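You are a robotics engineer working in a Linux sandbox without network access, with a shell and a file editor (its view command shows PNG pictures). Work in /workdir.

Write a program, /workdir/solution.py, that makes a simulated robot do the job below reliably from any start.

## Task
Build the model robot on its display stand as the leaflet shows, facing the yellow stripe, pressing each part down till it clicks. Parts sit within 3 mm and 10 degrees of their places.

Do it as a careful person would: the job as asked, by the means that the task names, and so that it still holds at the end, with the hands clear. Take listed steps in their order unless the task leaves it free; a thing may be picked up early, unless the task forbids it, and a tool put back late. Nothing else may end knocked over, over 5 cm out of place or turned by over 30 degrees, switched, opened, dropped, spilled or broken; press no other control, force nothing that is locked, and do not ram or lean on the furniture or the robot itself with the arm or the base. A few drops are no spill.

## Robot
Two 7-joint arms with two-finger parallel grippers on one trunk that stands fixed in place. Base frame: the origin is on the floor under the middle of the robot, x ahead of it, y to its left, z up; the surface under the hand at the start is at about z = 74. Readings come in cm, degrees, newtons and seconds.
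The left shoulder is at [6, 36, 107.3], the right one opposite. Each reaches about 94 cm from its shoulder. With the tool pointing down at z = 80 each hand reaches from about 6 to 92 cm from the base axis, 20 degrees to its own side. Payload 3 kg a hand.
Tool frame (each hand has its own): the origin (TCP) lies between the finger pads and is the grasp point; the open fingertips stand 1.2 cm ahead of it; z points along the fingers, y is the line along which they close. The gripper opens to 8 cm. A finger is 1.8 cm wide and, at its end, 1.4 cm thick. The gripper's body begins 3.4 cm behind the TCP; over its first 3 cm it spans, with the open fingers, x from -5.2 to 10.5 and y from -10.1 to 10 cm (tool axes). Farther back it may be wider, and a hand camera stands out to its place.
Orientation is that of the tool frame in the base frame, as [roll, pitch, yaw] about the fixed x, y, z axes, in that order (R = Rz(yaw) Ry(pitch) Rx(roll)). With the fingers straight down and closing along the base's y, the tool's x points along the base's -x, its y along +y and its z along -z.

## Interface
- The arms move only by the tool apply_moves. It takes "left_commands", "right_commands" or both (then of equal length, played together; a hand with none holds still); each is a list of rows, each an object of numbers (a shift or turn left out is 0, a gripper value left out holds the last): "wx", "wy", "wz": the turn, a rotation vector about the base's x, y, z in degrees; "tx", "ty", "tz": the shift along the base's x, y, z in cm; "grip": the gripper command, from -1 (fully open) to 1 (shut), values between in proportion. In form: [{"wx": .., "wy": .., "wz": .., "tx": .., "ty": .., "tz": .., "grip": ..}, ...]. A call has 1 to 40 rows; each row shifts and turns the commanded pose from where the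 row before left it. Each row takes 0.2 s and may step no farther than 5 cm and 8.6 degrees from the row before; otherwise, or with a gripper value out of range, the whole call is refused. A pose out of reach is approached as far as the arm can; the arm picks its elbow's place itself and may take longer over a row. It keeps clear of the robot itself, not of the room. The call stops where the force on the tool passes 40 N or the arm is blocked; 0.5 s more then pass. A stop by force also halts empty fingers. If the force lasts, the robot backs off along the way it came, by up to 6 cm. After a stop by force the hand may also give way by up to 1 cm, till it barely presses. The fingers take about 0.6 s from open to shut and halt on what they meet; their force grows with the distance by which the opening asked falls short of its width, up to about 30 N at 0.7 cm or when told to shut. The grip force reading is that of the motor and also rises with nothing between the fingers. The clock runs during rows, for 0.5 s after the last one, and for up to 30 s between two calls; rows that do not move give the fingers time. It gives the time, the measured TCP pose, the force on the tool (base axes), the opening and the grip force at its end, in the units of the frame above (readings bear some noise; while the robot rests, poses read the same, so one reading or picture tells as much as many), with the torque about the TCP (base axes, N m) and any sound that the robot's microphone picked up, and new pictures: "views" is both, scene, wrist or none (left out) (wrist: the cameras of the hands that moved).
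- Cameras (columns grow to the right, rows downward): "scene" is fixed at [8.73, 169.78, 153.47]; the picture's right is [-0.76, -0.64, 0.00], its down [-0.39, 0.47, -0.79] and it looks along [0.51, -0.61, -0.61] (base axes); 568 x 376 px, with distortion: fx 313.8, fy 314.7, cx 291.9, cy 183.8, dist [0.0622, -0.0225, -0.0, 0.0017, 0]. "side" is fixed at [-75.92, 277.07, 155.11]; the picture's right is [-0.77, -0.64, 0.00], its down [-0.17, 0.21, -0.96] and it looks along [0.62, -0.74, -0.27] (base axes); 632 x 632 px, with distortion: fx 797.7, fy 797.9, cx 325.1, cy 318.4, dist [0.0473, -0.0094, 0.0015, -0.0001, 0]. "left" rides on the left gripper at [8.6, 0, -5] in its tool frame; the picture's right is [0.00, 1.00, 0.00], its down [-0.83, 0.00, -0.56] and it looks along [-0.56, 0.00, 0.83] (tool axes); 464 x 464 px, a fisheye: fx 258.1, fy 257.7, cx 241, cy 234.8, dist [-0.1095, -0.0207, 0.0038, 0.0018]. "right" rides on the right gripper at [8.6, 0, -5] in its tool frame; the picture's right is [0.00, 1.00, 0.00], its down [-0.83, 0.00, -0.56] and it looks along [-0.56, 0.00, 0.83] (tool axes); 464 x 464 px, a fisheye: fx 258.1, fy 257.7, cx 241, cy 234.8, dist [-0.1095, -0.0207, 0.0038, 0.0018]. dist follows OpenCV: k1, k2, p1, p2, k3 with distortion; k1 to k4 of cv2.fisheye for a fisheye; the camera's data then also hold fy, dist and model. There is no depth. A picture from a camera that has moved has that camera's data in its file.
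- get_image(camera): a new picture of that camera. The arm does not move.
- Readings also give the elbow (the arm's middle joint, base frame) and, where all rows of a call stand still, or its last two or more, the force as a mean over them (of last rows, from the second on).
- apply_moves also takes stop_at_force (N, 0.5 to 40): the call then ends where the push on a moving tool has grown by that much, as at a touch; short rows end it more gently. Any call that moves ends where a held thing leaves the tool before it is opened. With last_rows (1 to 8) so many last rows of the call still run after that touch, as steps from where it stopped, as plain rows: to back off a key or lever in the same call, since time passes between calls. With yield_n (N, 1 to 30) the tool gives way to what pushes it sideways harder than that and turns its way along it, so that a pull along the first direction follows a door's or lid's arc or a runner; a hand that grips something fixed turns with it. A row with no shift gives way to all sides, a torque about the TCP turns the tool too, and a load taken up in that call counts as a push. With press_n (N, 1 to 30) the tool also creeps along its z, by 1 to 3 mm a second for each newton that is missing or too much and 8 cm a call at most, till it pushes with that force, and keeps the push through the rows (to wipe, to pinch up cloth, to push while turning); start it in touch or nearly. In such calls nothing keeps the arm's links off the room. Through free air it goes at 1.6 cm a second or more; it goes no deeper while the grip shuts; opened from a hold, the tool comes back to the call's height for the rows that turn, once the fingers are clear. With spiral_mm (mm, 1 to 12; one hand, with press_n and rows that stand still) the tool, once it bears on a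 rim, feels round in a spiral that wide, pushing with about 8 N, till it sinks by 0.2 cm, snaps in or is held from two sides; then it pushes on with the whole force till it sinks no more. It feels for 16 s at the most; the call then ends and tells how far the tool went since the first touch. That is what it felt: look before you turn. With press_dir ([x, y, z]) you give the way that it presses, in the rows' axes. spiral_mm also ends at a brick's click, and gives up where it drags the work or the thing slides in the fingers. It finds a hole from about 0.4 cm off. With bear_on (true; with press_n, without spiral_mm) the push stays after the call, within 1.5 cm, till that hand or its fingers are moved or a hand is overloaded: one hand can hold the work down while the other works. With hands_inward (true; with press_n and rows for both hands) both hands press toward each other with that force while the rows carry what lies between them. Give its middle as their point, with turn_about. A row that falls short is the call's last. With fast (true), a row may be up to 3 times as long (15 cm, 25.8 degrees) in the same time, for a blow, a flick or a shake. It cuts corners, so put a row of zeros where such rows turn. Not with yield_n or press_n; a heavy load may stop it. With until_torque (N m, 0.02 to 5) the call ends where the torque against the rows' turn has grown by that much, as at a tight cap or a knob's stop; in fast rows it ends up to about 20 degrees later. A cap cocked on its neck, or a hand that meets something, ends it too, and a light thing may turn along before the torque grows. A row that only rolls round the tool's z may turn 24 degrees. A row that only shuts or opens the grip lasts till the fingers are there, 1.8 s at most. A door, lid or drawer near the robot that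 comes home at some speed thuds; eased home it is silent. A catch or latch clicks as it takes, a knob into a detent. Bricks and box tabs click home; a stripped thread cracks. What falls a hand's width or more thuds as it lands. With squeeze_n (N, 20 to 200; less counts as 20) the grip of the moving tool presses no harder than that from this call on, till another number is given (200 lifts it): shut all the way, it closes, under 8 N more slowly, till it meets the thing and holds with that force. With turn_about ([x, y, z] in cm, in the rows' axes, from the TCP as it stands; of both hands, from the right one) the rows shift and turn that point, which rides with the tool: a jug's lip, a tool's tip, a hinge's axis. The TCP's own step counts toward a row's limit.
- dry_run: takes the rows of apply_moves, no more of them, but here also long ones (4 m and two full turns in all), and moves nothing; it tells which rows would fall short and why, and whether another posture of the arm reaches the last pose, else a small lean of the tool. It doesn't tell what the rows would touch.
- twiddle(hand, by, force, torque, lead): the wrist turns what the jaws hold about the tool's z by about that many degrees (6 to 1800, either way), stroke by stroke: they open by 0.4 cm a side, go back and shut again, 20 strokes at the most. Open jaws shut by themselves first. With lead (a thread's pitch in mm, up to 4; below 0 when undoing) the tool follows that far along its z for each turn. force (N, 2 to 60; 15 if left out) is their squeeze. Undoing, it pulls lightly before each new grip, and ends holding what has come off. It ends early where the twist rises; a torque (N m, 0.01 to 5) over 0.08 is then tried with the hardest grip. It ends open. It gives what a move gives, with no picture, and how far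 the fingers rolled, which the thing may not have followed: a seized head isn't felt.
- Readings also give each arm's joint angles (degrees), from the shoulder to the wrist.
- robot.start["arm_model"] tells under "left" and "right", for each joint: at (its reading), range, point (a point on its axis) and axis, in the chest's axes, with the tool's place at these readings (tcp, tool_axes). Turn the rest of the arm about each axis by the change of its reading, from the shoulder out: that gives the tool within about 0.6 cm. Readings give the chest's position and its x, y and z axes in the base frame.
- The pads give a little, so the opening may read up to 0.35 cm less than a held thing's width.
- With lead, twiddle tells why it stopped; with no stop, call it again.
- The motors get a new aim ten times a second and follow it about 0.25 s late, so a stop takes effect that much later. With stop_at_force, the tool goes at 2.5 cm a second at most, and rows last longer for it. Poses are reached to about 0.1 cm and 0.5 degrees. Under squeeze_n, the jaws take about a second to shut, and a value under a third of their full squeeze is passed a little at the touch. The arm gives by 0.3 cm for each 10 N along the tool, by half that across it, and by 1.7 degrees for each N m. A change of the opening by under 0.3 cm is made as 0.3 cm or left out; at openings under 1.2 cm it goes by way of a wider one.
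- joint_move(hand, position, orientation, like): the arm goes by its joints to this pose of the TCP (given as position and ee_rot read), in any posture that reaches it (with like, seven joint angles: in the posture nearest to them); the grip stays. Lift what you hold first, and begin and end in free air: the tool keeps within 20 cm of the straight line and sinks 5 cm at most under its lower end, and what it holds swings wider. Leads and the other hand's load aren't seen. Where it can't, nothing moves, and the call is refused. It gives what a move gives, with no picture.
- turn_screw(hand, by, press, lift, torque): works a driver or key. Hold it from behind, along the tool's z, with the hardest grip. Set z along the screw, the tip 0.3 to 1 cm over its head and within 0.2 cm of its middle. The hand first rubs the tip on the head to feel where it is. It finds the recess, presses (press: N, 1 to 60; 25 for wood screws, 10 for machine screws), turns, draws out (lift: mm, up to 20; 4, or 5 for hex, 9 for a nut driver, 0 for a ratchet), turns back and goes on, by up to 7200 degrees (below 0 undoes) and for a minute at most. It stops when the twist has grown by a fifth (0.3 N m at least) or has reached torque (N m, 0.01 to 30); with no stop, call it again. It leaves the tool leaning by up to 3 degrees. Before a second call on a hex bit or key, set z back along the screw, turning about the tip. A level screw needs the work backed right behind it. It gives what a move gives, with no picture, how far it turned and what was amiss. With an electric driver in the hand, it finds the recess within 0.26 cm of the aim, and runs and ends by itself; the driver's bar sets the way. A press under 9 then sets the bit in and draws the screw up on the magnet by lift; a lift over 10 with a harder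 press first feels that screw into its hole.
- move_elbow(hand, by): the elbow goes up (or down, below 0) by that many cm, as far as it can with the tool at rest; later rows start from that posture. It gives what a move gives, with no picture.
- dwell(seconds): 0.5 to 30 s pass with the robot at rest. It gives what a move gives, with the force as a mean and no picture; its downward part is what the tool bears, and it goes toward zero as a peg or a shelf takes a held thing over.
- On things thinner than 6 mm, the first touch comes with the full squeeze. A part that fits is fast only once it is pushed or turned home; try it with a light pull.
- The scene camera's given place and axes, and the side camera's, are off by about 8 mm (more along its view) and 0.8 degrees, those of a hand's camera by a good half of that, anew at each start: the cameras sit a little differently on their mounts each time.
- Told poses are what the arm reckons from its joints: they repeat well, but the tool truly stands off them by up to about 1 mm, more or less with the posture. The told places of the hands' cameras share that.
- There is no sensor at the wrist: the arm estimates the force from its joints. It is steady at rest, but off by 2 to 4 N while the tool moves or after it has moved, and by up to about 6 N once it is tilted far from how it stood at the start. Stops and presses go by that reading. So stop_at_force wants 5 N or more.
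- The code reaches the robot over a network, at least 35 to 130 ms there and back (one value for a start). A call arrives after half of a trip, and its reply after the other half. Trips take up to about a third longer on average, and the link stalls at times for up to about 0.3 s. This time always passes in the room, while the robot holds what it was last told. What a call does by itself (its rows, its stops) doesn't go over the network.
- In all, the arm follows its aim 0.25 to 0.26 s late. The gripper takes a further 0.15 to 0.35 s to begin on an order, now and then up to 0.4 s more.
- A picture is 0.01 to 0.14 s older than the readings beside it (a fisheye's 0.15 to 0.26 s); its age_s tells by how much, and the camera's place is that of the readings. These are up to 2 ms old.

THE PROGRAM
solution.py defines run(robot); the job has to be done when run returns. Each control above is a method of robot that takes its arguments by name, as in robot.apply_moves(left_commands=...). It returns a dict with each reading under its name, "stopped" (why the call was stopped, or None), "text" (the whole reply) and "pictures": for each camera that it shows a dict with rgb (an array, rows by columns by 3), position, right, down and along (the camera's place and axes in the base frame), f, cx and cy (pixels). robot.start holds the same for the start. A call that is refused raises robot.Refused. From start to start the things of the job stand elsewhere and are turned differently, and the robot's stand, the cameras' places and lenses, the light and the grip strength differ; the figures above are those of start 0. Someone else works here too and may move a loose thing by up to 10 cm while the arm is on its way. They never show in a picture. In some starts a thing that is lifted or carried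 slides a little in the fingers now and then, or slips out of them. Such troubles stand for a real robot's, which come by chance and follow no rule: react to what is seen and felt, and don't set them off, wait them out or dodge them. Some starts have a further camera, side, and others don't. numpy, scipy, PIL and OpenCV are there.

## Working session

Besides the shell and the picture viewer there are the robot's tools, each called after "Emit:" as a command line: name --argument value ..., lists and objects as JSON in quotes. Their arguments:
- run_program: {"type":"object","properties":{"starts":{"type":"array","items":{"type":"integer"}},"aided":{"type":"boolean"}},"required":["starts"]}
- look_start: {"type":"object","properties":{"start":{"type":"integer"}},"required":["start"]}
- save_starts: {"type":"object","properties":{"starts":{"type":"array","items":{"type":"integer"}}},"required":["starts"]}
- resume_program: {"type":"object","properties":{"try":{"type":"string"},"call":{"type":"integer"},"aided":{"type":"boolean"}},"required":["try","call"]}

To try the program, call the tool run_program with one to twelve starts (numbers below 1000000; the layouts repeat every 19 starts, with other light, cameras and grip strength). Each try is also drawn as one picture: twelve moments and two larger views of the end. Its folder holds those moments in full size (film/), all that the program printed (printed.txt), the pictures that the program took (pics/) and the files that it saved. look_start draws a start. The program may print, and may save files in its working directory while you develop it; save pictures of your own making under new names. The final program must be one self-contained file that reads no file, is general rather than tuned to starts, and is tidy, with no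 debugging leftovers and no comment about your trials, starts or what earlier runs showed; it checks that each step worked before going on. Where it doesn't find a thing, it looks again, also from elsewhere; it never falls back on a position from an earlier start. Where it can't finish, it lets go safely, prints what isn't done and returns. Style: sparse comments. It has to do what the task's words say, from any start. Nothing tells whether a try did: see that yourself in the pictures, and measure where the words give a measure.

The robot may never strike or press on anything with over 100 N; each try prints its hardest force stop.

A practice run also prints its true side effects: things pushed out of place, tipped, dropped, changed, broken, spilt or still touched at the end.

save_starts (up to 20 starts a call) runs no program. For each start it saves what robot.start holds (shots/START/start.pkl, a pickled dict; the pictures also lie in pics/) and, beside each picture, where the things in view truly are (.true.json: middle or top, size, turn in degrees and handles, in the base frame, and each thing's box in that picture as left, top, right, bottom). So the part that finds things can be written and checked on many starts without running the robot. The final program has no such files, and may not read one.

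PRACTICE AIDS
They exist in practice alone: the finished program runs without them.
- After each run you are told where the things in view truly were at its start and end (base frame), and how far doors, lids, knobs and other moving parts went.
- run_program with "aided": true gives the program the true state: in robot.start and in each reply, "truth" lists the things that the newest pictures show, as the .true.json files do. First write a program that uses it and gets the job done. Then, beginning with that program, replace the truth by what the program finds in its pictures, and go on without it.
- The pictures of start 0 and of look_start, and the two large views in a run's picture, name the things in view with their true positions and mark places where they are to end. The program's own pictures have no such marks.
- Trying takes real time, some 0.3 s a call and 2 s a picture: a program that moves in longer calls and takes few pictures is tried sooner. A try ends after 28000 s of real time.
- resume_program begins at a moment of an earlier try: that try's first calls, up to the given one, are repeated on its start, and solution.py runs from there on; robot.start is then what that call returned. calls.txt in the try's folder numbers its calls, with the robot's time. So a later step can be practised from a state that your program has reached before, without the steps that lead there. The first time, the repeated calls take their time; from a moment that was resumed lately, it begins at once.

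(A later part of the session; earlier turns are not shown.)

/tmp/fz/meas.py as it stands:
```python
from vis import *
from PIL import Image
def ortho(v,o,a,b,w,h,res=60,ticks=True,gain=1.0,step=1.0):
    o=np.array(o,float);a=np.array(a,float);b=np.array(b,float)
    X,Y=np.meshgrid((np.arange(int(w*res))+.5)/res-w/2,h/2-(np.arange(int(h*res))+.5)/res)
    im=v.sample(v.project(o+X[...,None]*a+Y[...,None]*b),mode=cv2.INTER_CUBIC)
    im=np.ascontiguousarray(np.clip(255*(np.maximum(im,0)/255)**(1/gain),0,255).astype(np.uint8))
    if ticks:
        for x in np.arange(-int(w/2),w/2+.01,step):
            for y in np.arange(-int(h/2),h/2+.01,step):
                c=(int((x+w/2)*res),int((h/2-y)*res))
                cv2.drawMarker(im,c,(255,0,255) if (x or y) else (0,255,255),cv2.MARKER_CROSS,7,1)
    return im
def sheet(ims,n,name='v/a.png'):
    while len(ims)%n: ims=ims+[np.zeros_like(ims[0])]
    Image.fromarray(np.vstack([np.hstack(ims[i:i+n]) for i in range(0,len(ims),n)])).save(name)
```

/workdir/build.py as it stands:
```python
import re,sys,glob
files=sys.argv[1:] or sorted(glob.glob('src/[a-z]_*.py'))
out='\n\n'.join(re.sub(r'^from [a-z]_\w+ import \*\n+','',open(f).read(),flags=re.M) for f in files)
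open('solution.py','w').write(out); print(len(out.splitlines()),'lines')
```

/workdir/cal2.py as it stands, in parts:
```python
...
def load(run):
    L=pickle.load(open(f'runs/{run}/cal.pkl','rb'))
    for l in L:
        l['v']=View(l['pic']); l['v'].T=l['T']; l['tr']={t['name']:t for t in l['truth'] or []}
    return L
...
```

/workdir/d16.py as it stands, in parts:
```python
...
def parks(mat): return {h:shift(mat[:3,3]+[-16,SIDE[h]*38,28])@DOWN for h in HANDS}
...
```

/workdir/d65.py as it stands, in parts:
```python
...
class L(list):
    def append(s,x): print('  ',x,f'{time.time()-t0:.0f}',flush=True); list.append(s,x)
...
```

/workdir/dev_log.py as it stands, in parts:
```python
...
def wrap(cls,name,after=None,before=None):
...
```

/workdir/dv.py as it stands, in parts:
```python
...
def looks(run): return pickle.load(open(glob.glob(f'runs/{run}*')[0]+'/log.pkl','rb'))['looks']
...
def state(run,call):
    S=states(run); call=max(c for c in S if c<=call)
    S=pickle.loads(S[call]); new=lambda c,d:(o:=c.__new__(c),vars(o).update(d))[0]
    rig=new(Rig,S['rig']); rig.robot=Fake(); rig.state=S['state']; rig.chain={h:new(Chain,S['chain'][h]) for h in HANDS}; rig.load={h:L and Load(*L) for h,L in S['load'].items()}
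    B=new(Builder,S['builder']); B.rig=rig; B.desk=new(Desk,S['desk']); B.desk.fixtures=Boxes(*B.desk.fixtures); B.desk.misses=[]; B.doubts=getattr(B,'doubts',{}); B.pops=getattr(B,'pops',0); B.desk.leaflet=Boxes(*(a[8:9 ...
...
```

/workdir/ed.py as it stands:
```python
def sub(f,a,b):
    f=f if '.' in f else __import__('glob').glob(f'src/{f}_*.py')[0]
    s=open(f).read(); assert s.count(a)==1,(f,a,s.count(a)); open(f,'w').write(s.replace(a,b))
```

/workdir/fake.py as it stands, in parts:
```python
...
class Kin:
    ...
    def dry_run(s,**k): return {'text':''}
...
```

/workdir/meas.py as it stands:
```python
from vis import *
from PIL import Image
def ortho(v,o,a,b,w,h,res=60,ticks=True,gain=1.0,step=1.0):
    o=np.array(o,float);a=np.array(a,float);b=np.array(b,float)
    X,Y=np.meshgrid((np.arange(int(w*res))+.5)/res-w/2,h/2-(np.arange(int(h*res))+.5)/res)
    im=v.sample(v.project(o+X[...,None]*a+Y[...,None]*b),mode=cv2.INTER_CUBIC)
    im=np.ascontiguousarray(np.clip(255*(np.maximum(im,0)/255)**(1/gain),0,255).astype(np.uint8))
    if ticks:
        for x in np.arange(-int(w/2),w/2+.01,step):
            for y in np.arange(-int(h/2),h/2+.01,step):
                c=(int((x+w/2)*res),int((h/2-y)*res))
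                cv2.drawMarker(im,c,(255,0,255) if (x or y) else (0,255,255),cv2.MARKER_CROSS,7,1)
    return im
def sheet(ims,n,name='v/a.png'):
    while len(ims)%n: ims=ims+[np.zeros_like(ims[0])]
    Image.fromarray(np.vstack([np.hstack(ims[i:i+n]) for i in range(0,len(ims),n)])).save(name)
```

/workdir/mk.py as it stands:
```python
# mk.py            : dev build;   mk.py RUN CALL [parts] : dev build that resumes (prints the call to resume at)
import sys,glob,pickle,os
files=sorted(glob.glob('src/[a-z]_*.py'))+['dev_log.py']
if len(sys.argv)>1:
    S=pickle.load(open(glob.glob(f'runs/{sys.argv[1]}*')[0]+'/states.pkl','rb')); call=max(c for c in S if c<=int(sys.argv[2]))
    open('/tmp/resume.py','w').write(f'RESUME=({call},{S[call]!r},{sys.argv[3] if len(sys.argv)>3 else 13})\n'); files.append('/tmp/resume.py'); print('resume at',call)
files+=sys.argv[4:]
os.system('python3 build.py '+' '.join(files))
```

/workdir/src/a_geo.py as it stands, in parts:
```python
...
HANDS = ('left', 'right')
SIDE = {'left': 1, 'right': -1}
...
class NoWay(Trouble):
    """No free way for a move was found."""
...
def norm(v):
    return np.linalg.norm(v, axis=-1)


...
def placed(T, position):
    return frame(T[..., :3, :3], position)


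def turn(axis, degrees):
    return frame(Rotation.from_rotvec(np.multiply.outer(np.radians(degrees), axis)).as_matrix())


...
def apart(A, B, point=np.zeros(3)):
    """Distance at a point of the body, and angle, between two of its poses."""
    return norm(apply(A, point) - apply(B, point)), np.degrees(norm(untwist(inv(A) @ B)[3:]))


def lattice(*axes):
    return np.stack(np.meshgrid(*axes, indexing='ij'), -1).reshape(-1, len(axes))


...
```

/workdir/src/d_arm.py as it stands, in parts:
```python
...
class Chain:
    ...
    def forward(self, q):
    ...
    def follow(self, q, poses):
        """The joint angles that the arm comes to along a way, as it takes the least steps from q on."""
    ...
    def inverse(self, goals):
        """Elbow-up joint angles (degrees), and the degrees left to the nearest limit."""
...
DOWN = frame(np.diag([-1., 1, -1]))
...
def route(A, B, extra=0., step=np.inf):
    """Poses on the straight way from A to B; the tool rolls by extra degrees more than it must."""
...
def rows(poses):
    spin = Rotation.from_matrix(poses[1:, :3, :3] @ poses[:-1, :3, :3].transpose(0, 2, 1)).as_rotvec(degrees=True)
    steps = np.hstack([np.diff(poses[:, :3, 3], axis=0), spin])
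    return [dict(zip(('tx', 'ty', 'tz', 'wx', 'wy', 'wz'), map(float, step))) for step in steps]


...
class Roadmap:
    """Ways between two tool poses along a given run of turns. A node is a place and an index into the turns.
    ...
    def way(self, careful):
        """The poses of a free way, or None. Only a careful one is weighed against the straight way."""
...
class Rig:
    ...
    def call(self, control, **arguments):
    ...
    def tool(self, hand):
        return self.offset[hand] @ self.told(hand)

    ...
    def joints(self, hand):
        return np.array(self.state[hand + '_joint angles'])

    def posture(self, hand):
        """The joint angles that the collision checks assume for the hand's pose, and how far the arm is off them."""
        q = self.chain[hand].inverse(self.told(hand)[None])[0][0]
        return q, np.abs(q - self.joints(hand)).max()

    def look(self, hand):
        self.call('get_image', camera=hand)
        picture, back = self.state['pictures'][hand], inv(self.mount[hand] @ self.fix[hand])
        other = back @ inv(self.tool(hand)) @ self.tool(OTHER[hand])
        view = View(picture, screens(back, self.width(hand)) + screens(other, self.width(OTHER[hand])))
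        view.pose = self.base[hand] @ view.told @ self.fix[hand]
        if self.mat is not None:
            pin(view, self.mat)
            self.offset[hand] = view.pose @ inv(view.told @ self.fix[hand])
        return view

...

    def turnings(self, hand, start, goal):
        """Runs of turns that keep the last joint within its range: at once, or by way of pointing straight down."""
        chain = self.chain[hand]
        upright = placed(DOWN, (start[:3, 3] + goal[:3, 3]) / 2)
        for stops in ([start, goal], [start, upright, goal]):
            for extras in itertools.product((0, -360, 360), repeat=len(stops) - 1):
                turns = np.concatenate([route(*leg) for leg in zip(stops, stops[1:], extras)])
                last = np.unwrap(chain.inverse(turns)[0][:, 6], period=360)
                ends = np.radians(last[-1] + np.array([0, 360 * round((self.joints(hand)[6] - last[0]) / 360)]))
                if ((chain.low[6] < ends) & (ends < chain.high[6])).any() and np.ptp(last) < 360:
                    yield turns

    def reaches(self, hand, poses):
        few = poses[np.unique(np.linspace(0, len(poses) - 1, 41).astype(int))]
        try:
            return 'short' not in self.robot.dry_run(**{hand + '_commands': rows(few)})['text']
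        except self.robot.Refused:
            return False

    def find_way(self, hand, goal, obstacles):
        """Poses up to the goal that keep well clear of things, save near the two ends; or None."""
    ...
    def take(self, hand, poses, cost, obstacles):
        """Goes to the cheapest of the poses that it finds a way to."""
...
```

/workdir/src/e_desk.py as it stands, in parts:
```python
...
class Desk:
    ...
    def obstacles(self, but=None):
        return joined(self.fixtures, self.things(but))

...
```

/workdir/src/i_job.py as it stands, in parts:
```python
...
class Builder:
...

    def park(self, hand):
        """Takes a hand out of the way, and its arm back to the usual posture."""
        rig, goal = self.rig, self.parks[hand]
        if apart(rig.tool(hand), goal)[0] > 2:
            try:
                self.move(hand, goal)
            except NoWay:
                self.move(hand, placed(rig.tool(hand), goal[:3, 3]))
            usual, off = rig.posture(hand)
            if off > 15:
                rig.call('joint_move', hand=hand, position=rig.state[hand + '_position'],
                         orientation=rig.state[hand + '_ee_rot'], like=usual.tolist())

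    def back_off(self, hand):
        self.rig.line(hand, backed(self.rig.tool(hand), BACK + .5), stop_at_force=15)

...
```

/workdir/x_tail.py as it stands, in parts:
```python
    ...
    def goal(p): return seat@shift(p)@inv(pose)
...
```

```bash
cd /workdir && head -6 runs/024_start109/printed.txt | cut -c1-300; cat src/f_plan.py
```

```text
[ 127.8   98.4  -61.8  142.5   55.3  -22.  -118.9] (array([  49.92,   17.53,   -0.07,  143.51, -128.88,   78.63,  -14.61]), np.float64(184.17774357112893)) [[-0.02 -0.    1.   51.13]
 [ 0.   -1.    0.   -5.02]
 [ 1.    0.    0.02 93.07]
 [ 0.    0.    0.    1.  ]] [-7.01, -7.29, 98.81]
36 [[51.0, -5.0, 93.0], [50.0, -8.0, 94.0], [50.0, -12.0, 95.0], [49.0, -15.0, 96.0], [48.0, -19.0, 96.0], [48.0, -22.0, 97.0], [47.0, -26.0, 98.0], [46.0, -29.0, 99.0], [45.0, -33.0, 100.0], [45.0, -36.0, 101.0], [44.0, -40.0, 101.0], [43.0, -43.0, 102.0]] right hand would fall short: row 6, 7, 8, 
38 [[51.0, -5.0, 93.0], [50.0, -8.0, 94.0], [50.0, -12.0, 95.0], [49.0, -15.0, 95.0], [48.0, -18.0, 96.0], [48.0, -21.0, 97.0], [47.0, -25.0, 98.0], [46.0, -28.0, 99.0], [46.0, -31.0, 99.0], [45.0, -35.0, 100.0], [44.0, -38.0, 101.0], [44.0, -41.0, 102.0], [43.0, -45.0, 103.0]] right hand would fall
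from e_desk import *


# ---------------------------------------------------------------- grasps

class Table:
    """A tuple of equally long columns."""

    def pick(self, i):
        return type(self)(*(column[i] for column in self))

    @classmethod
    def of(cls, tables):
        return cls(*map(np.concatenate, zip(*tables)))


class Grasps(Table, namedtuple('Grasps', 'pose width cost seat_cost')):
    """Tool poses in a part's frame, with how poor each is for holding the part and for pressing it home."""


class Braces(Table, namedtuple('Braces', 'pose sense share cost')):
    """Tool poses in the stand's frame, each with the way it pushes and the share of the load that it takes."""


SLACK, BACK = 1.2, 4.5  # how much wider than a part the jaws open, and from how far they approach it
JAW = lattice(np.linspace(-1.1, 1.1, 12), [0.], np.arange(-3.4, 1.5, .2))
PAD = (np.abs(JAW[:, 0]) < 1) & (JAW[:, 2] > -.7) & (JAW[:, 2] < 1.1)


@lru_cache(None)
def relief(name, axis):
    """How far a part stands out each way along one of its axes, on a grid of millimetres."""
    ticks, n = np.arange(-90, 91) * .1, np.eye(3)[axis]
    plane = lattice(ticks, ticks) @ np.delete(np.eye(3), axis, 0)
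    return [(20 - SHAPES[name].cast(plane + 20 * way, np.tile(-way, (len(plane), 1)))[0]).astype(np.float32)
            for way in (n, -n)]


def rate(name, poses, axis):
    """Centres tool poses that close along an axis of the part between its faces, and rates them."""
    cells = np.clip(np.rint(np.delete(apply(poses, JAW), axis, 2) * 10).astype(int) + 90, 0, 180) @ (181, 1)
    sides = [heights[cells] for heights in relief(name, axis)]
    tops = np.maximum([side.max(1) for side in sides], -9)
    contact = PAD & (sides[0] > tops[0][:, None] - .07) & (sides[1] > tops[1][:, None] - .07)
    poses, area = poses.copy(), contact.sum(1) * .04
    poses[:, axis, 3] = (tops[0] - tops[1]) / 2
    centre = contact @ JAW / np.maximum(contact.sum(1), 1)[:, None]
    point = apply(poses, centre[:, None])[:, 0]
    cost = 1.5 / np.sqrt(area + .01) + np.abs(centre[:, 0]) + .15 * norm(point - SHAPES[name].middle)
    cost[(area < .15) | (tops.sum(0) > 6.6)] = np.inf
    cost[apply(inv(poses), SHAPES[name].corners)[..., 2].min(1) < -3.1] = np.inf
    lever = norm(point[:, :2] * np.where(np.arange(2) == axis, .45, 1))
    seat_cost = (lever / .4) ** 2 + .12 * np.abs(point[:, 2]) + (angle(poses[:, :3, 2], -Z) / 40) ** 2
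    seat_cost[(lever > .9) | (area < .25) | (axis == 2)] = np.inf
    return Grasps(poses, tops.sum(0), cost, seat_cost)


@lru_cache(None)
def grasps(name):
    """For each way to close and to approach, the best few places on the part at several depths."""
    shape, found = SHAPES[name], []
    spacing = 1.2 if shape.radius > 1.5 else 0
    for axis, degrees in itertools.product(range(3), range(0, 360, 15)):
        n = np.eye(3)[axis]
        T = turn(n, degrees) @ frame(np.roll(np.eye(3), axis - 1, 0))
        corners = apply(inv(T), shape.corners)
        low, high = np.rint(corners.min(0) / .25), np.rint(corners.max(0) / .25)
        places = .25 * lattice(np.arange(low[0], high[0] + 1), [0.], np.arange(low[2] - 3, low[2] + 13))
        rated = rate(name, T @ shift(places), axis)
        for cost, count in ((rated.cost.copy(), 5 if spacing else 8), (rated.cost + rated.seat_cost, 1)):
            for _ in range(count):
                if np.isfinite(cost.min()):
                    aside = np.abs(places[:, 0] - places[cost.argmin(), 0])
                    found.append(rated.pick((aside < .01) & (cost < cost.min() + 1.3)))
                    cost[(aside < .01) | (aside < spacing) & (np.abs(rated.width - rated.width[cost.argmin()]) < .3)] = np.inf
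    every = Grasps.of(found + [some._replace(pose=some.pose @ turn(Z, 180)) for some in found])
    keys = (symmetries(name)[:, None] @ every.pose).reshape(-1, len(every.pose), 16) @ np.sqrt(np.arange(16) + 2.1)
    return every.pick(np.unique(keys.min(0).round(4), return_index=True)[1])


def squared(name, pose, opening):
    """The grasp that the jaws made as they shut to this opening on a part at this pose in the tool's frame."""
    twins = pose @ symmetries(name)
    pose = twins[np.abs(twins[:, 1, :3]).max(1).round(3).argmax()]
    axis = np.abs(pose[1, :3]).argmax()
    errors = lattice(np.arange(-2, 3) * .15, [0.], np.arange(-2, 3) * .15)
    near = rate(name, inv(swing(pose[:3, axis] * np.sign(pose[1, axis]), Y) @ pose) @ shift(errors), axis)
    doubt = 3 * np.maximum(np.abs(near.width - opening) - .2, 0) + norm(errors)
    i = doubt.argmin()
    return Grasps(near.pose[i] @ shift(-errors[i]), near.width[i], near.cost[i], (near.seat_cost + 8 * (doubt - doubt[i])).min())


def held(load):
    """The grasp by which a part is held. One that is held askew cannot be pressed home."""
    square = squared(*load)
    seat_cost = square.seat_cost if alike(load.name, load.pose, inv(square.pose), .5, 9) and square.seat_cost < 12 else np.inf
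    return Grasps(inv(load.pose)[None], np.array([load.width]), np.zeros(1), np.array([seat_cost]))


def braces(name):
    """The poses in which shut fingers touch the spots that brace the model for a part."""
    found = []
    for *spot, sense in BRACES[name]:
        yaw, dip, roll = lattice(np.arange(0, 360, 15), (4, 10, 20, 30) if sense > 0 else (15, 30, 45, 60), (0, -20, 20)).T
        tools, ones = turn(Z, yaw) @ turn(Y, 90 - dip) @ DOWN @ turn(Z, roll), np.ones(len(yaw))
        edge = np.c_[.9 * sense * ones, 1.4 * sense * np.sign(tools[:, 2, 1].round(2)), (.8 - .4 * sense) * ones]
        share = (.9 if sense > 0 else .8) * min(1, lever(name) / norm(spot[:2]))
        cost = np.abs(roll) / 40 + ((dip / 30) ** 2 if sense > 0 else 2)
        cost += norm((SEATS[name] - sense * share * np.array(spot))[:2]) ** 2 / 1.5
        found.append(Braces(shift(spot) @ tools @ shift(-edge), sense * ones, share * ones, cost))
    return Braces.of(found)


def pokes(name, built):
    """The poses in which shut fingers are just over the model's top above a part's socket."""
    high = np.r_[SEATS[name][:2], 30]
    yaw, pitch, roll = lattice(np.arange(0, 360, 15), (-15, 0, 10, 25, 40), np.arange(-30, 31, 15)).T
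    tools = turn(Z, yaw) @ turn(Y, pitch) @ turn(X, roll) @ DOWN
    edge = -np.sign(tools[:, 2, :3].round(2)) * (.9, 1.4, 1.2)
    return shift(high - (model(built).cast(high, -Z[None])[0] - .6) * Z) @ tools @ shift(-edge)


# ---------------------------------------------------------------- plans

Plan = namedtuple('Plan', 'cost grasp step tool next_grasp', defaults=(np.inf, None, None, None, None))
Pick = namedtuple('Pick', 'hand tool width')
HANDOVER, RELAY = 3, 8


def backed(tools, distance=BACK):
    return tools @ shift(-distance * Z)


def raised(tools, height):
    return shift(height * Z) @ tools


def cheapest(plans):
    return min(plans, key=lambda plan: plan.cost)


class Planner:
    """Finds how one part gets to its seat: at once, by way of the other hand, or after being laid down anew."""

    def __init__(self, rig, desk, name, parks, shunned=()):
        self.rig, self.desk, self.name, self.parks, self.shunned = rig, desk, name, parks, shunned
        self.grasps, self.obstacles = grasps(name), desk.obstacles(name)
        self.place = next((rig.part(hand) for hand in HANDS if rig.load[hand]), desk.parts.get(name, desk.stand))[:3, 3]

    @cached_property
    def seats(self):
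        return {hand: self.seating(hand, self.grasps)[0] for hand in HANDS}

    @cached_property
    def braces(self):
        return {hand: self.free_braces(hand) for hand in HANDS}

    def dislike(self, hand, tools):
        """The cost of being near a pose that has failed before."""
        cost = np.zeros(len(tools))
        for other, tool in self.shunned:
            if other == hand:
                turned = np.degrees(norm(untwist(inv(tool) @ tools)[:, 3:]))
                cost += 4 * (norm(tools[:, :3, 3] - tool[:3, 3]) < 2.5) * np.clip(1.5 - turned / 30, 0, 1)
        return cost

    def arm(self, hand, tools):
        """The boxes of wrist and forearm at these tool poses, and the degrees left to the joints' limits."""
        q, room = self.rig.chain[hand].inverse(tools)
        return joined(links(self.rig.chain[hand], q), boxes(PALM[5:], tools)), room

    def slant(self, hand, tools):
        """The cost of a tool that leans, and of a camera that does not look down on the mat."""
        tilt, glance = angle(tools[:, :3, 2], -Z), angle((tools @ self.rig.mount[hand])[:, :3, 2], -Z)
        return np.where((tilt < 92) & (glance < 66), (tilt / 50) ** 2 + (glance / 55) ** 4, np.inf)

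    def strain(self, hand, tools, widths, lift):
        """The cost of tool poses at which the jaws shut or open; inf where the hand does not fit or reach."""
        cost = self.slant(hand, tools)
        i = np.flatnonzero(np.isfinite(cost))
        for moved, weight in ((tools, .2), (backed(tools, 2), .1), (backed(tools), .1), (raised(tools, lift / 2), .1),
                              (raised(tools, lift), .1)):
            gap = gaps(gripper(moved[i], widths[i], SLACK), self.obstacles, 1.)
            cost[i] += np.where(gap > .1, weight / np.maximum(gap, .1) - weight, np.inf)
            i = i[gap > .1]
        if len(i):
            others = joined(self.obstacles, gripper(self.parks[OTHER[hand]], 8))
            for moved in (tools[i], raised(backed(tools[i], 2), lift)):
                arm, room = self.arm(hand, moved)
                cost[i] += np.where((gaps(arm, others) > 1) & (room > 6), (np.maximum(30 - room, 0) / 20) ** 2, np.inf)
        return cost + self.dislike(hand, tools)

    def free_braces(self, hand):
        """The best braces from each side that the hand can get to."""
        options = braces(self.name)
        things = joined(self.obstacles, boxes(SHAPES[self.name].bounds, self.desk.seat(self.name)))
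        tools = raised(self.desk.stand @ options.pose, -.3 * options.sense[:, None])
        cost = options.cost + self.dislike(hand, tools)
        for moved in (tools, backed(tools, 1.5), backed(tools)):
            arm, room = self.arm(hand, moved)
            gap = np.minimum(gaps(boxes(PALM, moved), things), gaps(arm, things) - .2)
            free = (gaps(gripper(moved, 0), things, .3) > .18) & (gap > .7) & (room > 8)
            cost += np.where(free, .3 / np.maximum(gap, .7) + (np.maximum(30 - room, 0) / 35) ** 2, np.inf)
        i = np.argsort(cost.reshape(-1, 24), 1)[:, :3] + np.arange(0, len(cost), 24)[:, None]
        return options._replace(cost=cost).pick(i[np.isfinite(cost[i])])

    def bracing(self, hand, tools, widths):
        """For each pose of the pressing hand, the cost of each brace of the other hand."""
        options = self.braces[OTHER[hand]]
        presser = joined(*(part for moved in (tools, raised(tools, 4.5), backed(tools))
                           for part in (gripper(moved, widths, SLACK), self.arm(hand, moved)[0])))
        cost = np.tile(options.cost, (len(tools), 1))
        for k, tool in enumerate(self.desk.stand @ options.pose):
            ends = np.array([tool, backed(tool)])
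            helper = joined(gripper(ends, 0), self.arm(OTHER[hand], ends)[0])
            gap = gaps(presser, Boxes(helper.pose.reshape(-1, 4, 4), helper.half.reshape(-1, 3)), 2.)
            cost[:, k] += np.where(gap > .4, 1 / np.maximum(gap, .4) - .5, np.inf)
        return cost

    def pressing(self, hand, tools, widths, lift):
        """The cost of poses from which to press the part home, with that of the best brace for each."""
        cost = self.strain(hand, tools, widths, lift)
        i = np.flatnonzero(np.isfinite(cost))
        if self.name in BRACES and len(i):
            unbraced = np.inf if lever(self.name) > UNBRACED and self.name in self.desk.built else 9
            cost[i] += self.bracing(hand, tools[i], widths[i]).min(1, initial=unbraced)
        return cost

    def best_turned(self, rating, hand, T, grasps, cost, lift):
        """For each grasp of the part at T, the least cost over the part's symmetries, and the tool's pose."""
        i, turned = np.flatnonzero(np.isfinite(cost)), T @ symmetries(self.name)
        total, tools = np.full(len(cost), np.inf), T @ grasps.pose
        if len(i):
            options = turned @ grasps.pose[i, None]
            rated = rating(hand, options.reshape(-1, 4, 4), np.repeat(grasps.width[i], len(turned)), lift)
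            rated = rated.reshape(len(i), -1)
            total[i], tools[i] = cost[i] + rated.min(1), options[np.arange(len(i)), rated.argmin(1)]
        return total, tools

    def seating(self, hand, grasps):
        return self.best_turned(self.pressing, hand, self.desk.seat(self.name), grasps, grasps.cost + grasps.seat_cost, 4.5)

    def from_rest(self, T, relays=1):
        """The cheapest plan for the part lying at T, and the pick that it begins with."""
        picks = {hand: self.best_turned(self.strain, hand, T, self.grasps, self.grasps.cost, 3) for hand in HANDS}
        best, start = Plan(), None
        for way, hand in itertools.product((self.direct, self.handover, self.relay)[:2 + relays], HANDS):
            plan = way(hand, self.grasps, picks[hand][0], best.cost)
            if plan.cost < best.cost:
                best, start = plan, Pick(hand, picks[hand][1][plan.grasp], self.grasps.width[plan.grasp])
        return best, start

    def askew(self, T):
        """A pick for a part that no square grasp reaches: the jaws close on it turned or off centre."""
        shape, turned = SHAPES[self.name], symmetries(self.name)
        middle, level = apply(T, shape.middle), swing(T[:3, np.abs(T[2, :3]).argmax()] * np.sign(max(T[2, :3], key=abs)), Z)
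        for yaw, aside, tilt in itertools.product((0, 12, -12, 25, -25), (0 * X, -.4 * X, .4 * Y, -.4 * Y), (np.eye(4), level)):
            tools = shift(middle + aside) @ turn(Z, yaw) @ tilt @ shift(-middle) @ T @ turned[:, None] @ self.grasps.pose
            tools, cost = tools.reshape(-1, 4, 4), np.tile(self.grasps.cost, len(turned))
            keep = (angle(tools[:, :3, 2], -Z) < 48) & (cost < cost.min() + 2)
            tools, cost = tools[keep], cost[keep]
            x, y, z = np.moveaxis(np.abs(apply(inv(tools) @ T, shape.points) + 1.5 * Z), 2, 0)
            widths = 2 * (y * (x < 1.2) * (z < 2.9)).max(1)
            total = [np.where(widths < 6.8, cost + self.strain(hand, tools, widths, 3), np.inf) for hand in HANDS]
            if np.min(total) < np.inf:
                side, i = np.unravel_index(np.argmin(total), np.shape(total))
                return Pick(HANDS[side], tools[i], widths[i])
        return None

    def from_hand(self, hand):
        best = Plan()
        for way in (self.direct, self.handover, self.relay):
            best = cheapest([best, way(hand, held(self.rig.load[hand]), np.zeros(1), best.cost)])
        return best

    def direct(self, hand, grasps, cost, bound):
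        seats, tools = self.seating(hand, grasps._replace(cost=cost))
        i = seats.argmin()
        return Plan(seats[i], i, 'seat', tools[i])

    def handover(self, hand, grasps, cost, bound):
        seats = self.seats[OTHER[hand]]
        i, j = lattice(np.flatnonzero(cost < cost.min() + 3), np.flatnonzero(seats < seats.min() + 3)).T
        spread = angle(grasps.pose[i, :3, 2], self.grasps.pose[j, :3, 2])
        total = cost[i] + seats[j] + HANDOVER + np.where(spread > 65, np.abs(spread - 100) / 80, np.inf)
        order = np.argsort(total)[:min((total < bound).sum(), 6000)]
        best, tried = Plan(bound), set()
        for batch in np.array_split(order, len(order) // 300 + 1):
            batch = batch[total[batch] < best.cost - 1]
            giver, taker = grasps.pick(i[batch]), self.grasps.pick(j[batch])
            gap = np.min([gaps(gripper(backed(giver.pose, a), giver.width, SLACK),
                               gripper(backed(taker.pose, b), taker.width, SLACK), 1.)
                          for a, b in ((0, 0), (2, 0), (0, 2))], 0) if len(batch) else np.zeros(0)
            penalty = total[batch] + .4 / np.maximum(gap, .1) - .4
            for k in np.argsort(penalty):
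                pair = (giver.pose[k, :3, :3].round(2).tobytes(), taker.pose[k, :3, :3].round(2).tobytes())
                if gap[k] > .25 and pair not in tried and len(tried) < 25 and penalty[k] < best.cost - 1:
                    tried.add(pair)
                    strain, tool = self.meeting(hand, giver.pick(k), taker.pick(k))
                    best = cheapest([best, Plan(penalty[k] + strain, i[batch[k]], 'pass', tool, taker.pick(k))])
        return best if best.step else Plan()

    def meeting(self, hand, giver, taker):
        """Where, low over the mat, one hand can hold the part out to the other; and the cost of it."""
        side, other, across = SIDE[hand], OTHER[hand], inv(giver.pose) @ taker.pose
        yaw, tilt, roll = lattice(np.arange(-60, 61, 30), np.arange(0, 91, 15), np.arange(0, 360, 15)).T
        first = turn(Z, yaw) @ turn(X, -side * tilt) @ DOWN @ turn(Z, roll)
        cost = 0
        for who, tools in ((hand, first), (other, first @ across)):
            along, glance = tools[:, :3, 2], angle((tools @ self.rig.mount[who])[:, :3, 2], -Z)
            cost = cost + (angle(along, -Z) / 80) ** 2 + (glance / 100) ** 2 + np.maximum(-along[:, 0], 0)
            cost[(along[:, 2] > .15) | (along[:, 1] * SIDE[who] > .2)] = np.inf
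        turns = np.argsort(cost)[:min(np.isfinite(cost).sum(), 50)]
        spots = apply(self.desk.mat, lattice((-3, 2), (-28, -17, 17, 28), (6, 8, 11, 16)))
        k, n = lattice(turns, np.arange(len(spots))).astype(int).T
        tools = placed(first[k], spots[n])
        cost = cost[k] + (6 * fall_risk(self.desk.mat, spots) + (np.abs(spots[:, 1]) + norm(spots - self.place)) / 60)[n]
        poses = {hand: tools, other: tools @ across}
        part = boxes(SHAPES[self.name].bounds, tools @ inv(giver.pose))
        free = gaps(joined(part, gripper(tools, giver.width), gripper(poses[other], taker.width)), self.obstacles) > 2.5
        i = np.flatnonzero(free)[np.argsort(cost[free])[:160]]
        if not len(i):
            return np.inf, None
        bodies = []
        for who, pose in poses.items():
            for moved, weight in ((raised(pose[i], 6), 0), (backed(pose[i]), .5), (pose[i], .5)):
                arm, room = self.arm(who, moved)
                free = (gaps(arm, self.obstacles) > 2.5) & (room > 10)
                cost[i] += np.where(free, weight * (np.maximum(35 - room, 0) / 20) ** 2, np.inf)
            cost[i] += self.dislike(who, pose[i])
            bodies.append(arm)
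        cost[i[gaps(*bodies) < 2.5]] = np.inf
        i = i[cost[i].argmin()]
        return cost[i] - 1, tools[i]

    def layings(self, hand, grasps, cost):
        """The best ways to lay the part on the plane z = 0; at some risk it may be let go leaning."""
        turned = symmetries(self.name)
        i = np.tile(np.flatnonzero(np.isfinite(cost)), len(turned))
        for steadiness, lean, risk in ((10, 0, 0), (30, 18, 1.8), (10, 18, 4.8)):
            for rest in rests(self.name, steadiness):
                tools = rest @ np.repeat(turned, len(i) // len(turned), 0) @ grasps.pose[i]
                along = tools[:, :3, 2]
                spin = unit(np.cross(along, -Z)) * np.radians(np.minimum(lean, angle(along, -Z)))[:, None]
                tools = frame(Rotation.from_rotvec(spin).as_matrix()) @ tools
                foot = apply(tools @ inv(grasps.pose[i]), SHAPES[self.name].corners)[..., 2].min(1)
                drop = np.maximum(foot - bottom(gripper(tools, grasps.width[i], SLACK)) + .15, 0)
                tools[:, 2, 3] += drop - foot
                total = np.where(drop < .4, cost[i] + 5 * drop + risk, np.inf)
                ranked = total + self.slant(hand, tools)
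                if np.isfinite(ranked.min()):
                    yield rest, i[ranked.argmin()], tools[ranked.argmin()], total[ranked.argmin()]

    def free_spots(self, hand):
        spots = apply(self.desk.mat, lattice((-7, -3, 1, 5), np.arange(-30, 31, 3), [.05]))
        size = SHAPES[self.name].radius
        column = boxes([(-size, size, -size, size, .2, 3)], shift(spots))
        merit = np.minimum(gaps(column, self.desk.things(self.name), 6.), 30 * gaps(column, self.desk.fixtures, .2))
        merit = np.where(merit > .5, merit - norm(spots[:, :2] - (52, 14 * SIDE[hand])) / 7, -np.inf)
        merit -= norm(spots - self.place) / 20
        for _ in range(4):
            if np.isfinite(merit.max()):
                spot = spots[merit.argmax()]
                merit[norm(spots - spot) < 10] = -np.inf
                yield spot

    def relay(self, hand, grasps, cost, bound, trials=8):
        least = RELAY + min(seats.min() for seats in self.seats.values()) + 1.5
        if cost.min() + least >= bound:
            return Plan()
        places = [shift(spot) @ turn(Z, yaw) for spot in self.free_spots(hand) for yaw in range(0, 360, 30)]
        options = [(T @ rest, i, T @ tool, total) for rest, i, tool, total in self.layings(hand, grasps, cost)
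                   for T in places]
        if not options:
            return Plan()
        lying, i, tools, total = map(np.array, zip(*options))
        total += self.strain(hand, tools, grasps.width[i], 3)
        promise = 6 * (1 - lying[:, 2, 2]) + 2 * lying[:, 0, 2]  # upright, or else with its top toward the robot
        best, hope = Plan(bound), total + promise / 2
        for _ in range(trials):
            k = np.where(total + least < best.cost, hope, np.inf).argmin()
            if hope[k] == np.inf or total[k] + least >= best.cost:
                break
            after = min(self.from_rest(lying[k], 0)[0].cost, 3 * RELAY + promise[k])
            best = cheapest([best, Plan(total[k] + RELAY + after, i[k], 'lay', tools[k])])
            turned = np.degrees(norm(untwist(inv(lying[k]) @ lying)[:, 3:]))
            hope += np.where(norm(lying[:, :3, 3] - lying[k, :3, 3]) < 8, 4, 1.5) * np.clip(1.2 - turned / 70, 0, 1)
            hope[k] = np.inf
        return best if best.step else Plan()
```

```bash
cd /workdir && export OMP_NUM_THREADS=1 && python3 - <<'E'
from ed import sub
import re
s=open('src/d_arm.py').read()
a=s.index('    def turnings('); b=s.index('    def reaches(')
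s=s[:a]+'''    def turnings(self, hand, start, goal):
        """Runs of turns, at once or by way of pointing down or aside. Those that may take a joint to its end come last."""
        chain, cramped = self.chain[hand], []
        detours = placed(turn(X, np.array([0, 55, -55]) * SIDE[hand]) @ DOWN, (start[:3, 3] + goal[:3, 3]) / 2)
        for stops in [start, goal], *([start, detour, goal] for detour in detours):
            for extras in itertools.product((0, -360, 360), repeat=len(stops) - 1):
                turns = np.concatenate([route(*leg) for leg in zip(stops, stops[1:], extras)])
                last = np.unwrap(chain.inverse(turns)[0][:, 6], period=360)
                ends = np.radians(last[-1] + np.array([0, 360 * round((self.joints(hand)[6] - last[0]) / 360)]))
                if ((chain.low[6] < ends) & (ends < chain.high[6])).any() and np.ptp(last) < 360:
                    q = np.radians(chain.follow(self.joints(hand), turns))
                    room = np.minimum(q - chain.low, chain.high - q).min(1)
                    if room.min() > min(.15, .8 * room[0]):
                        yield turns
                    else:
                        cramped.append(turns)
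        yield from cramped

'''+s[b:]
open('src/d_arm.py','w').write(s)
E
cat > d68.py <<'E'
from dv import *
B=state('023_start109',587); rig=B.rig; h='right'; L=looks('023_start109'); goal=L[94]['tools'][h]; c=rig.chain[h]
print(rig.joints(h),L[94]['joints'][h],c.inverse(goal[None]))
def show(start,goal):
    t=time.time()
    for turns in rig.turnings(h,start,goal):
        q=c.follow(rig.joints(h),turns); print(len(turns),q[-1].round(),q[:,5].min().round(),c.inverse(turns)[1].min().round(),round(time.time()-t,1))
show(rig.tool(h),goal)
P=rig.find_way(h,goal,B.desk.obstacles()); print(len(P),c.follow(rig.joints(h),P)[-1])
rig.state['right_joint angles']=[127.8,98.4,-61.8,142.5,55.3,-22.,-118.9]
T=c.forward(np.radians(rig.joints(h))[None])[0][0]; print(T)
show(T,B.parks[h])
E
python3 d68.py
```

```text
[  13.9   27.2   -3.5  126.2    3.5   31.6 -102.6] [120.2  98.6 -74.8 142.9  23.7 -24.4 -96.7] (array([[  43.67,   13.68,   -0.07,  138.8 , -133.35,   71.14,  -19.75]]), array([30.65]))
50 [  99.   25.  -56.  137. -126.   57.   -9.] 32.0 31.0 0.3
22 [120.  99. -75. 143.  23. -24. -96.] -33.0 31.0 0.8
51 [122.  99. -87. 143. -22. -24. -50.] -33.0 31.0 0.8
68 [ -38.   64.   77.  144. -164.  100.  -61.] 32.0 -14.0 0.8
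81 [ -37.   61.   76.  144. -164.   99.  -59.] 32.0 -16.0 0.9
50 [-14.  16.  59. 156. 164.  88. -21.] 31.0 -1.0 0.9
53 [122.14  99.   -90.55 142.01 -31.74 -25.7  -39.13]
[[-0.01  0.    1.   51.07]
 [-0.   -1.    0.   -4.87]
 [ 1.   -0.    0.01 93.12]
 [ 0.    0.    0.    1.  ]]
35 [ 139.   29. -154.  152.   15.   56.  -27.] -33.0 3.0 0.8
82 [ 120.   36. -136.  151.   28.   60.  -37.] -31.0 -13.0 0.8
37 [ 115.   39. -133.  150.   32.   62.  -41.] -33.0 16.0 0.8
36 [  93.   63. -117.  147.   54.   81.  -57.] -22.0 20.0 0.9
95 [ 12. -29. -26. 152. -15.  56.  -3.] -22.0 -15.0 0.9
36 [ -38.    4.   21.  116. -164.  -33. -196.] -33.0 -1.0 1.0
95 [ -28.    3.   14.  116. -164.  -33. -184.] -33.0 -15.0 1.0
```

```bash
cd /workdir && export OMP_NUM_THREADS=1 && python3 - <<'E'
from ed import sub
sub('d','''        """Runs of turns, at once or by way of pointing down or aside. Those that may take a joint to its end come last."""
        chain, cramped = self.chain[hand], []
''','''        """Runs of turns that keep the last joint within its range: at once, or by way of pointing down or aside."""
        chain = self.chain[hand]
''')
sub('d','''                    q = np.radians(chain.follow(self.joints(hand), turns))
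                    room = np.minimum(q - chain.low, chain.high - q).min(1)
                    if room.min() > min(.15, .8 * room[0]):
                        yield turns
                    else:
                        cramped.append(turns)
        yield from cramped
''','''                    yield turns

    def cramp(self, hand, poses):
        """How much the joints are driven toward their ends along a way."""
        chain = self.chain[hand]
        q = np.radians(chain.follow(self.joints(hand), poses))
        room = np.minimum(q - chain.low, chain.high - q)
        return np.maximum(np.minimum(.1, .8 * room[0]) - room, 0).sum()
''')
sub('d','''            for turns in self.turnings(hand, *ends):
                poses = Roadmap(turns, free, toll).way(careful=bool(load))
                if poses is not None and self.reaches(hand, poses):
                    return poses
''','''            cramped = []
            for turns in self.turnings(hand, *ends):
                poses = Roadmap(turns, free, toll).way(careful=bool(load))
                if poses is not None and self.cramp(hand, poses):
                    cramped.append(poses)
                elif poses is not None and self.reaches(hand, poses):
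                    return poses
            for poses in sorted(cramped, key=lambda poses: self.cramp(hand, poses)):
                if self.reaches(hand, poses):
                    return poses
''')
E
cat >> d68.py <<'E'
rig.state['right_position']=T[:3,3]; rig.state['right_ee_rot']=Rotation.from_matrix(T[:3,:3]).as_euler('xyz',degrees=True); rig.load[h]=None; B.desk.built+=('beacon',)
t=time.time(); P=rig.find_way(h,B.parks[h],B.desk.obstacles()); print(len(P),c.follow(rig.joints(h),P)[::4].round(),rig.cramp(h,P),time.time()-t)
E
python3 d68.py
```

```text
[  13.9   27.2   -3.5  126.2    3.5   31.6 -102.6] [120.2  98.6 -74.8 142.9  23.7 -24.4 -96.7] (array([[  43.67,   13.68,   -0.07,  138.8 , -133.35,   71.14,  -19.75]]), array([30.65]))
22 [120.  99. -75. 143.  23. -24. -96.] -33.0 31.0 0.0
51 [122.  99. -87. 143. -22. -24. -50.] -33.0 31.0 0.1
68 [ -38.   64.   77.  144. -164.  100.  -61.] 32.0 -14.0 0.2
50 [  99.   25.  -56.  137. -126.   57.   -9.] 32.0 31.0 0.3
81 [ -37.   61.   76.  144. -164.   99.  -59.] 32.0 -16.0 0.5
50 [-14.  16.  59. 156. 164.  88. -21.] 31.0 -1.0 0.6
24 [121.98  99.   -80.63 144.25   1.9  -23.41 -73.95]
[[-0.01  0.    1.   51.07]
 [-0.   -1.    0.   -4.87]
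 [ 1.   -0.    0.01 93.12]
 [ 0.    0.    0.    1.  ]]
35 [ 139.   29. -154.  152.   15.   56.  -27.] -33.0 3.0 0.1
82 [ 120.   36. -136.  151.   28.   60.  -37.] -31.0 -13.0 0.2
37 [ 115.   39. -133.  150.   32.   62.  -41.] -33.0 16.0 0.3
36 [  93.   63. -117.  147.   54.   81.  -57.] -22.0 20.0 0.3
95 [ 12. -29. -26. 152. -15.  56.  -3.] -22.0 -15.0 0.5
36 [ -38.    4.   21.  116. -164.  -33. -196.] -33.0 -1.0 0.6
95 [ -28.    3.   14.  116. -164.  -33. -184.] -33.0 -15.0 0.8
37 [[ 128.   99.  -62.  143.   55.  -22. -119.]
 [ 131.   91.  -63.  147.   63.  -11. -114.]
 [ 136.   93.  -68.  150.   68.    8. -102.]
 [ 139.   96.  -74.  153.   65.   26.  -86.]
 [ 137.   98.  -80.  153.   60.   40.  -71.]
 [ 132.   99.  -86.  152.   55.   53.  -56.]
 [ 124.   99.  -91.  150.   49.   63.  -41.]
 [ 115.   99.  -94.  147.   44.   71.  -28.]
 [ 106.   84. -106.  151.   52.   71.  -42.]
 [  93.   63. -117.  147.   53.   81.  -57.]] 0.07445682450246878 11.560773372650146
```

```bash
cd /workdir && export OMP_NUM_THREADS=1 && python3 - <<'E'
from ed import sub
sub('d','''        """How much the joints are driven toward their ends along a way."""''','''        """How much the wrist's joints are driven toward their ends along a way."""''')
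sub('d','''        room = np.minimum(q - chain.low, chain.high - q)
        return np.maximum(np.minimum(.1''','''        room = np.minimum(q - chain.low, chain.high - q)[:, 4:]
        return np.maximum(np.minimum(.1''')
E
cat > d68.py <<'E'
from dv import *
B=state('023_start109',587); rig=B.rig; h='right'; L=looks('023_start109'); goal=L[94]['tools'][h]; c=rig.chain[h]
cr=rig.cramp
def cramp(h,P):
    r=cr(h,P); q=c.follow(rig.joints(h),P); print(len(P),q[-1].round(),q[:,5].min().round(),round(r,2)); return r
rig.cramp=cramp
t=time.time();P=rig.find_way(h,goal,B.desk.obstacles()); print(len(P),c.follow(rig.joints(h),P)[::5].round(),P[::5,:3,3].round(),time.time()-t)
rig.state['right_joint angles']=[127.8,98.4,-61.8,142.5,55.3,-22.,-118.9]
T=c.forward(np.radians(rig.joints(h))[None])[0][0]
rig.state['right_position']=T[:3,3]; rig.state['right_ee_rot']=Rotation.from_matrix(T[:3,:3]).as_euler('xyz',degrees=True); rig.load[h]=None; B.desk.built+=('beacon',)
t=time.time(); P=rig.find_way(h,B.parks[h],B.desk.obstacles()); print(len(P),time.time()-t)
E
python3 d68.py
```

```text
24 [122.  99. -81. 144.   2. -23. -74.] -33.0 0.55
59 [120.  99. -75. 143.  22. -24. -95.] -33.0 2.4
73 [ -38.   63.   76.  144. -164.  100.  -61.] 28.0 3.73
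53 [122.  99. -91. 142. -32. -26. -39.] -26.0 0.0
53 [[  14.   27.   -3.  126.    4.   32. -103.]
 [  30.   27.  -19.  127.   -7.   34.  -66.]
 [  45.   29.  -32.  128.  -15.   37.  -31.]
 [  58.   35.  -44.  128.  -20.   41.    1.]
 [  68.   42.  -51.  127.  -20.   46.   24.]
 [  75.   45.  -56.  129.  -24.   43.   33.]
 [  83.   46.  -64.  138.  -43.   26.   27.]
 [  93.   64.  -76.  142.  -65.    3.   30.]
 [ 104.   86.  -84.  142.  -73.  -14.   33.]
 [ 116.   99.  -89.  142.  -64.  -24.   14.]
 [ 122.   99.  -90.  143.  -42.  -25.  -23.]] [[ 58. -27.  80.]
 [ 58. -29.  80.]
 [ 57. -31.  81.]
 [ 56. -33.  82.]
 [ 56. -33.  83.]
 [ 56. -33.  84.]
 [ 56. -33.  85.]
 [ 56. -33.  86.]
 [ 56. -27.  88.]
 [ 56. -18.  92.]
 [ 56.  -9.  96.]] 4.145006418228149
36 [ 139.   29. -154.  152.   15.   56.  -27.] -33.0 1.42
38 [ 135.   30. -150.  152.   17.   56.  -28.] -33.0 1.4
37 [  93.   63. -117.  147.   53.   81.  -57.] -22.0 0.0
37 3.2879576683044434
```

```bash
cd /workdir && export OMP_NUM_THREADS=1 && python3 - <<'E'
from ed import sub
s=open('src/i_job.py').read()
a=s.index('    def park('); b=s.index('    def back_off(')
s=s[:a]+'''    def park(self, hand):
        """Takes a hand out of the way. An arm that is too twisted for that is first unwound in free air."""
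        rig, goal = self.rig, self.parks[hand]
        if apart(rig.tool(hand), goal)[0] > 2:
            try:
                self.move(hand, goal)
            except NoWay:
                aloft = goal[:3, 3] + lattice((0, -8), -SIDE[hand] * np.array([0, 20, 40]), [6])
                rig.take(hand, placed(rig.tool(hand), aloft), norm(aloft - goal[:3, 3]), self.desk.obstacles())
                rig.unwind(hand)
                self.move(hand, goal)
            rig.unwind(hand)

'''+s[b:]
open('src/i_job.py','w').write(s)
sub('d','''    def look(self, hand):
''','''    def unwind(self, hand):
        """Takes an arm back to the usual posture, with the tool in free air."""
        usual, off = self.posture(hand)
        if off > 15:
            self.call('joint_move', hand=hand, position=self.state[hand + '_position'],
                      orientation=self.state[hand + '_ee_rot'], like=usual.tolist())

    def look(self, hand):
''')
E
grep -n "def placed" -A6 src/a_geo.py; grep -n "def frame" -A8 src/a_geo.py
cat > x9.py <<'E'
def experiment(B):
    rig=B.rig; rig.load={h:None for h in HANDS}; B.desk.built+=('beacon',)
    def reaches(hand,poses):
        few = poses[np.unique(np.linspace(0, len(poses) - 1, 41).astype(int))]
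        t=rig.robot.dry_run(**{hand + '_commands': rows(few)})['text']
        print(len(few),few[-1,:3,3],t[:200]); return 'short' not in t
    rig.reaches=reaches
    wrap(Rig,'call',lambda r,b,rig,c,**k:print(c,rig.joints('right'),rig.tool('right')[:3,3],rig.state['stopped']))
    if LAST:
        mv=B.move
        def move(*a): B.move=mv; raise NoWay('x')
        B.move=move
    B.park('right')
    raise SystemError
LAST=0
E
python3 mk.py 023_start109 640 0 x9.py
```

```text
66:def placed(T, position):
67-    return frame(T[..., :3, :3], position)
68-
69-
70-def turn(axis, degrees):
71-    return frame(Rotation.from_rotvec(np.multiply.outer(np.radians(degrees), axis)).as_matrix())
72-
55:def frame(R=np.eye(3), p=np.zeros(3)):
56-    R, p = np.asarray(R, float), np.asarray(p, float)
57-    T = np.zeros(np.broadcast_shapes(R.shape[:-2], p.shape[:-1]) + (4, 4))
58-    T[..., :3, :3], T[..., :3, 3], T[..., 3, 3] = R, p, 1
59-    return T
60-
61-
62-def shift(p):
63-    return frame(p=p)
2487 lines
resume at 640
```

Emit:
resume_program --try "023_start109" --call 640

```text
start 109: the program ran to its end; ended at 1050 s after 3 calls; force stops 0; side effects: none; picture: runs/025_start109/film.png
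truly, at the start (base frame, cm): red trimmed leg middle [40.7, -2.3, 76.4], turned 161.0 degrees; green trimmed leg middle [44.5, -11.8, 76.3], turned -83.0 degrees; robot waist middle [51.7, 19.2, 76.0], turned 66.0 degrees; robot chest middle [59.5, 29.6, 77.3], turned -138.0 degrees; robot backpack middle [44.1, 34.8, 75.8], turned -144.0 degrees; red trimmed arm middle [54.6, 9.3, 76.7], turned 136.0 degrees; red shoulder guard middle [46.7, 10.7, 75.6], turned 13.0 degrees; green trimmed arm middle [53.3, -39.9, 76.2], turned -140.0 degrees; green shoulder guard middle [40.6, -29.2, 75.3], turned 90.0 degrees; robot head middle [62.4, -23.9, 76.4], turned -100.0 degrees; yellow beacon middle [46.3, -36.6, 75.6], turned 32.0 degrees; robot shield middle [55.0, -45.9, 75.9], turned -140.0 degrees; robot mallet middle [45.3, -42.7, 75.6], turned -95.0 degrees; calculator clear button middle [69.1, 14.1, 75.6], slid to -0.0 (shut 0.0, open 0.2); calculator one button middle [71.6, 14.1, 75.6], slid to -0.0 (shut 0.0, open 0.2); five hundred yen coin middle [70.5, 23.1, 74.5], turned 0.0 degrees
truly, at the end (base frame, cm): red trimmed leg middle [56.5, -2.6, 80.0], turned -90.0 degrees; green trimmed leg middle [56.5, -7.2, 80.0], turned -90.0 degrees; robot waist middle [57.0, -4.9, 84.2], turned -90.0 degrees; robot chest middle [57.9, -4.9, 87.3], turned -90.0 degrees; robot backpack middle [59.9, -4.9, 88.3], turned -89.0 degrees; red trimmed arm middle [54.9, -0.3, 86.1], turned -90.0 degrees; red shoulder guard middle [46.7, 10.7, 75.6], turned 13.0 degrees; green trimmed arm middle [55.0, -9.6, 86.1], turned -89.0 degrees; green shoulder guard middle [40.6, -29.2, 75.3], turned 90.0 degrees; robot head middle [57.1, -4.9, 90.7], turned -90.0 degrees;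 yellow beacon middle [57.1, -4.9, 92.7], turned -153.0 degrees; robot shield middle [55.0, -45.9, 75.9], turned -140.0 degrees; robot mallet middle [45.4, -42.7, 75.6], turned -95.0 degrees; wind-up radio crank middle [61.3, 47.8, 83.9], turned to -0.0 degrees (shut 0.0, open 360.0); spares drawer middle [53.1, -75.4, 102.4], slid to 0.0 (shut 0.0, open 9.5); washers drawer middle [53.1, -75.4, 108.3], slid to 0.0 (shut 0.0, open 9.5)
truly, parts that move: calculator clear button slides from 0 (shut) to 2 (open) mm: -0 at the start, -0 to -0 on the way, -0 at the end; calculator one button slides from 0 (shut) to 2 (open) mm: -0 at the start, -0 to -0 on the way, -0 at the end; calculator plus button slides from 0 (shut) to 2 (open) mm: -0 at the start, -0 to -0 on the way, -0 at the end; wind-up radio crank turns from 0 (shut) to 360 (open) degrees: -0 at the start, -0 to -0 on the way, -0 at the end; spares drawer slides from 0 (shut) to 95 (open) mm: 0 at the start, 0 to 0 on the way, 0 at the end; washers drawer slides from 0 (shut) to 95 (open) mm: 0 at the start, 0 to 0 on the way, 0 at the end
37 [ 42.89 -45.62 102.89] every row is in reach
apply_moves [ 104.7   48.3 -123.4  149.4   42.    68.4  -48.4] [ 42.74 -45.68 102.85] None
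joint_move [-14.2 -26.7  -0.3 152.5  -0.4  53.9 -14.5] [ 42.77 -45.67 102.87] None
FAILED SystemError()
built 10 calls 643 pictures 0 cpu 4 min 0 MB 175
```

```bash
cd /workdir && sed -i 's/^LAST=0/LAST=1/' x9.py && python3 mk.py 023_start109 640 0 x9.py
```

```text
2487 lines
resume at 640
```

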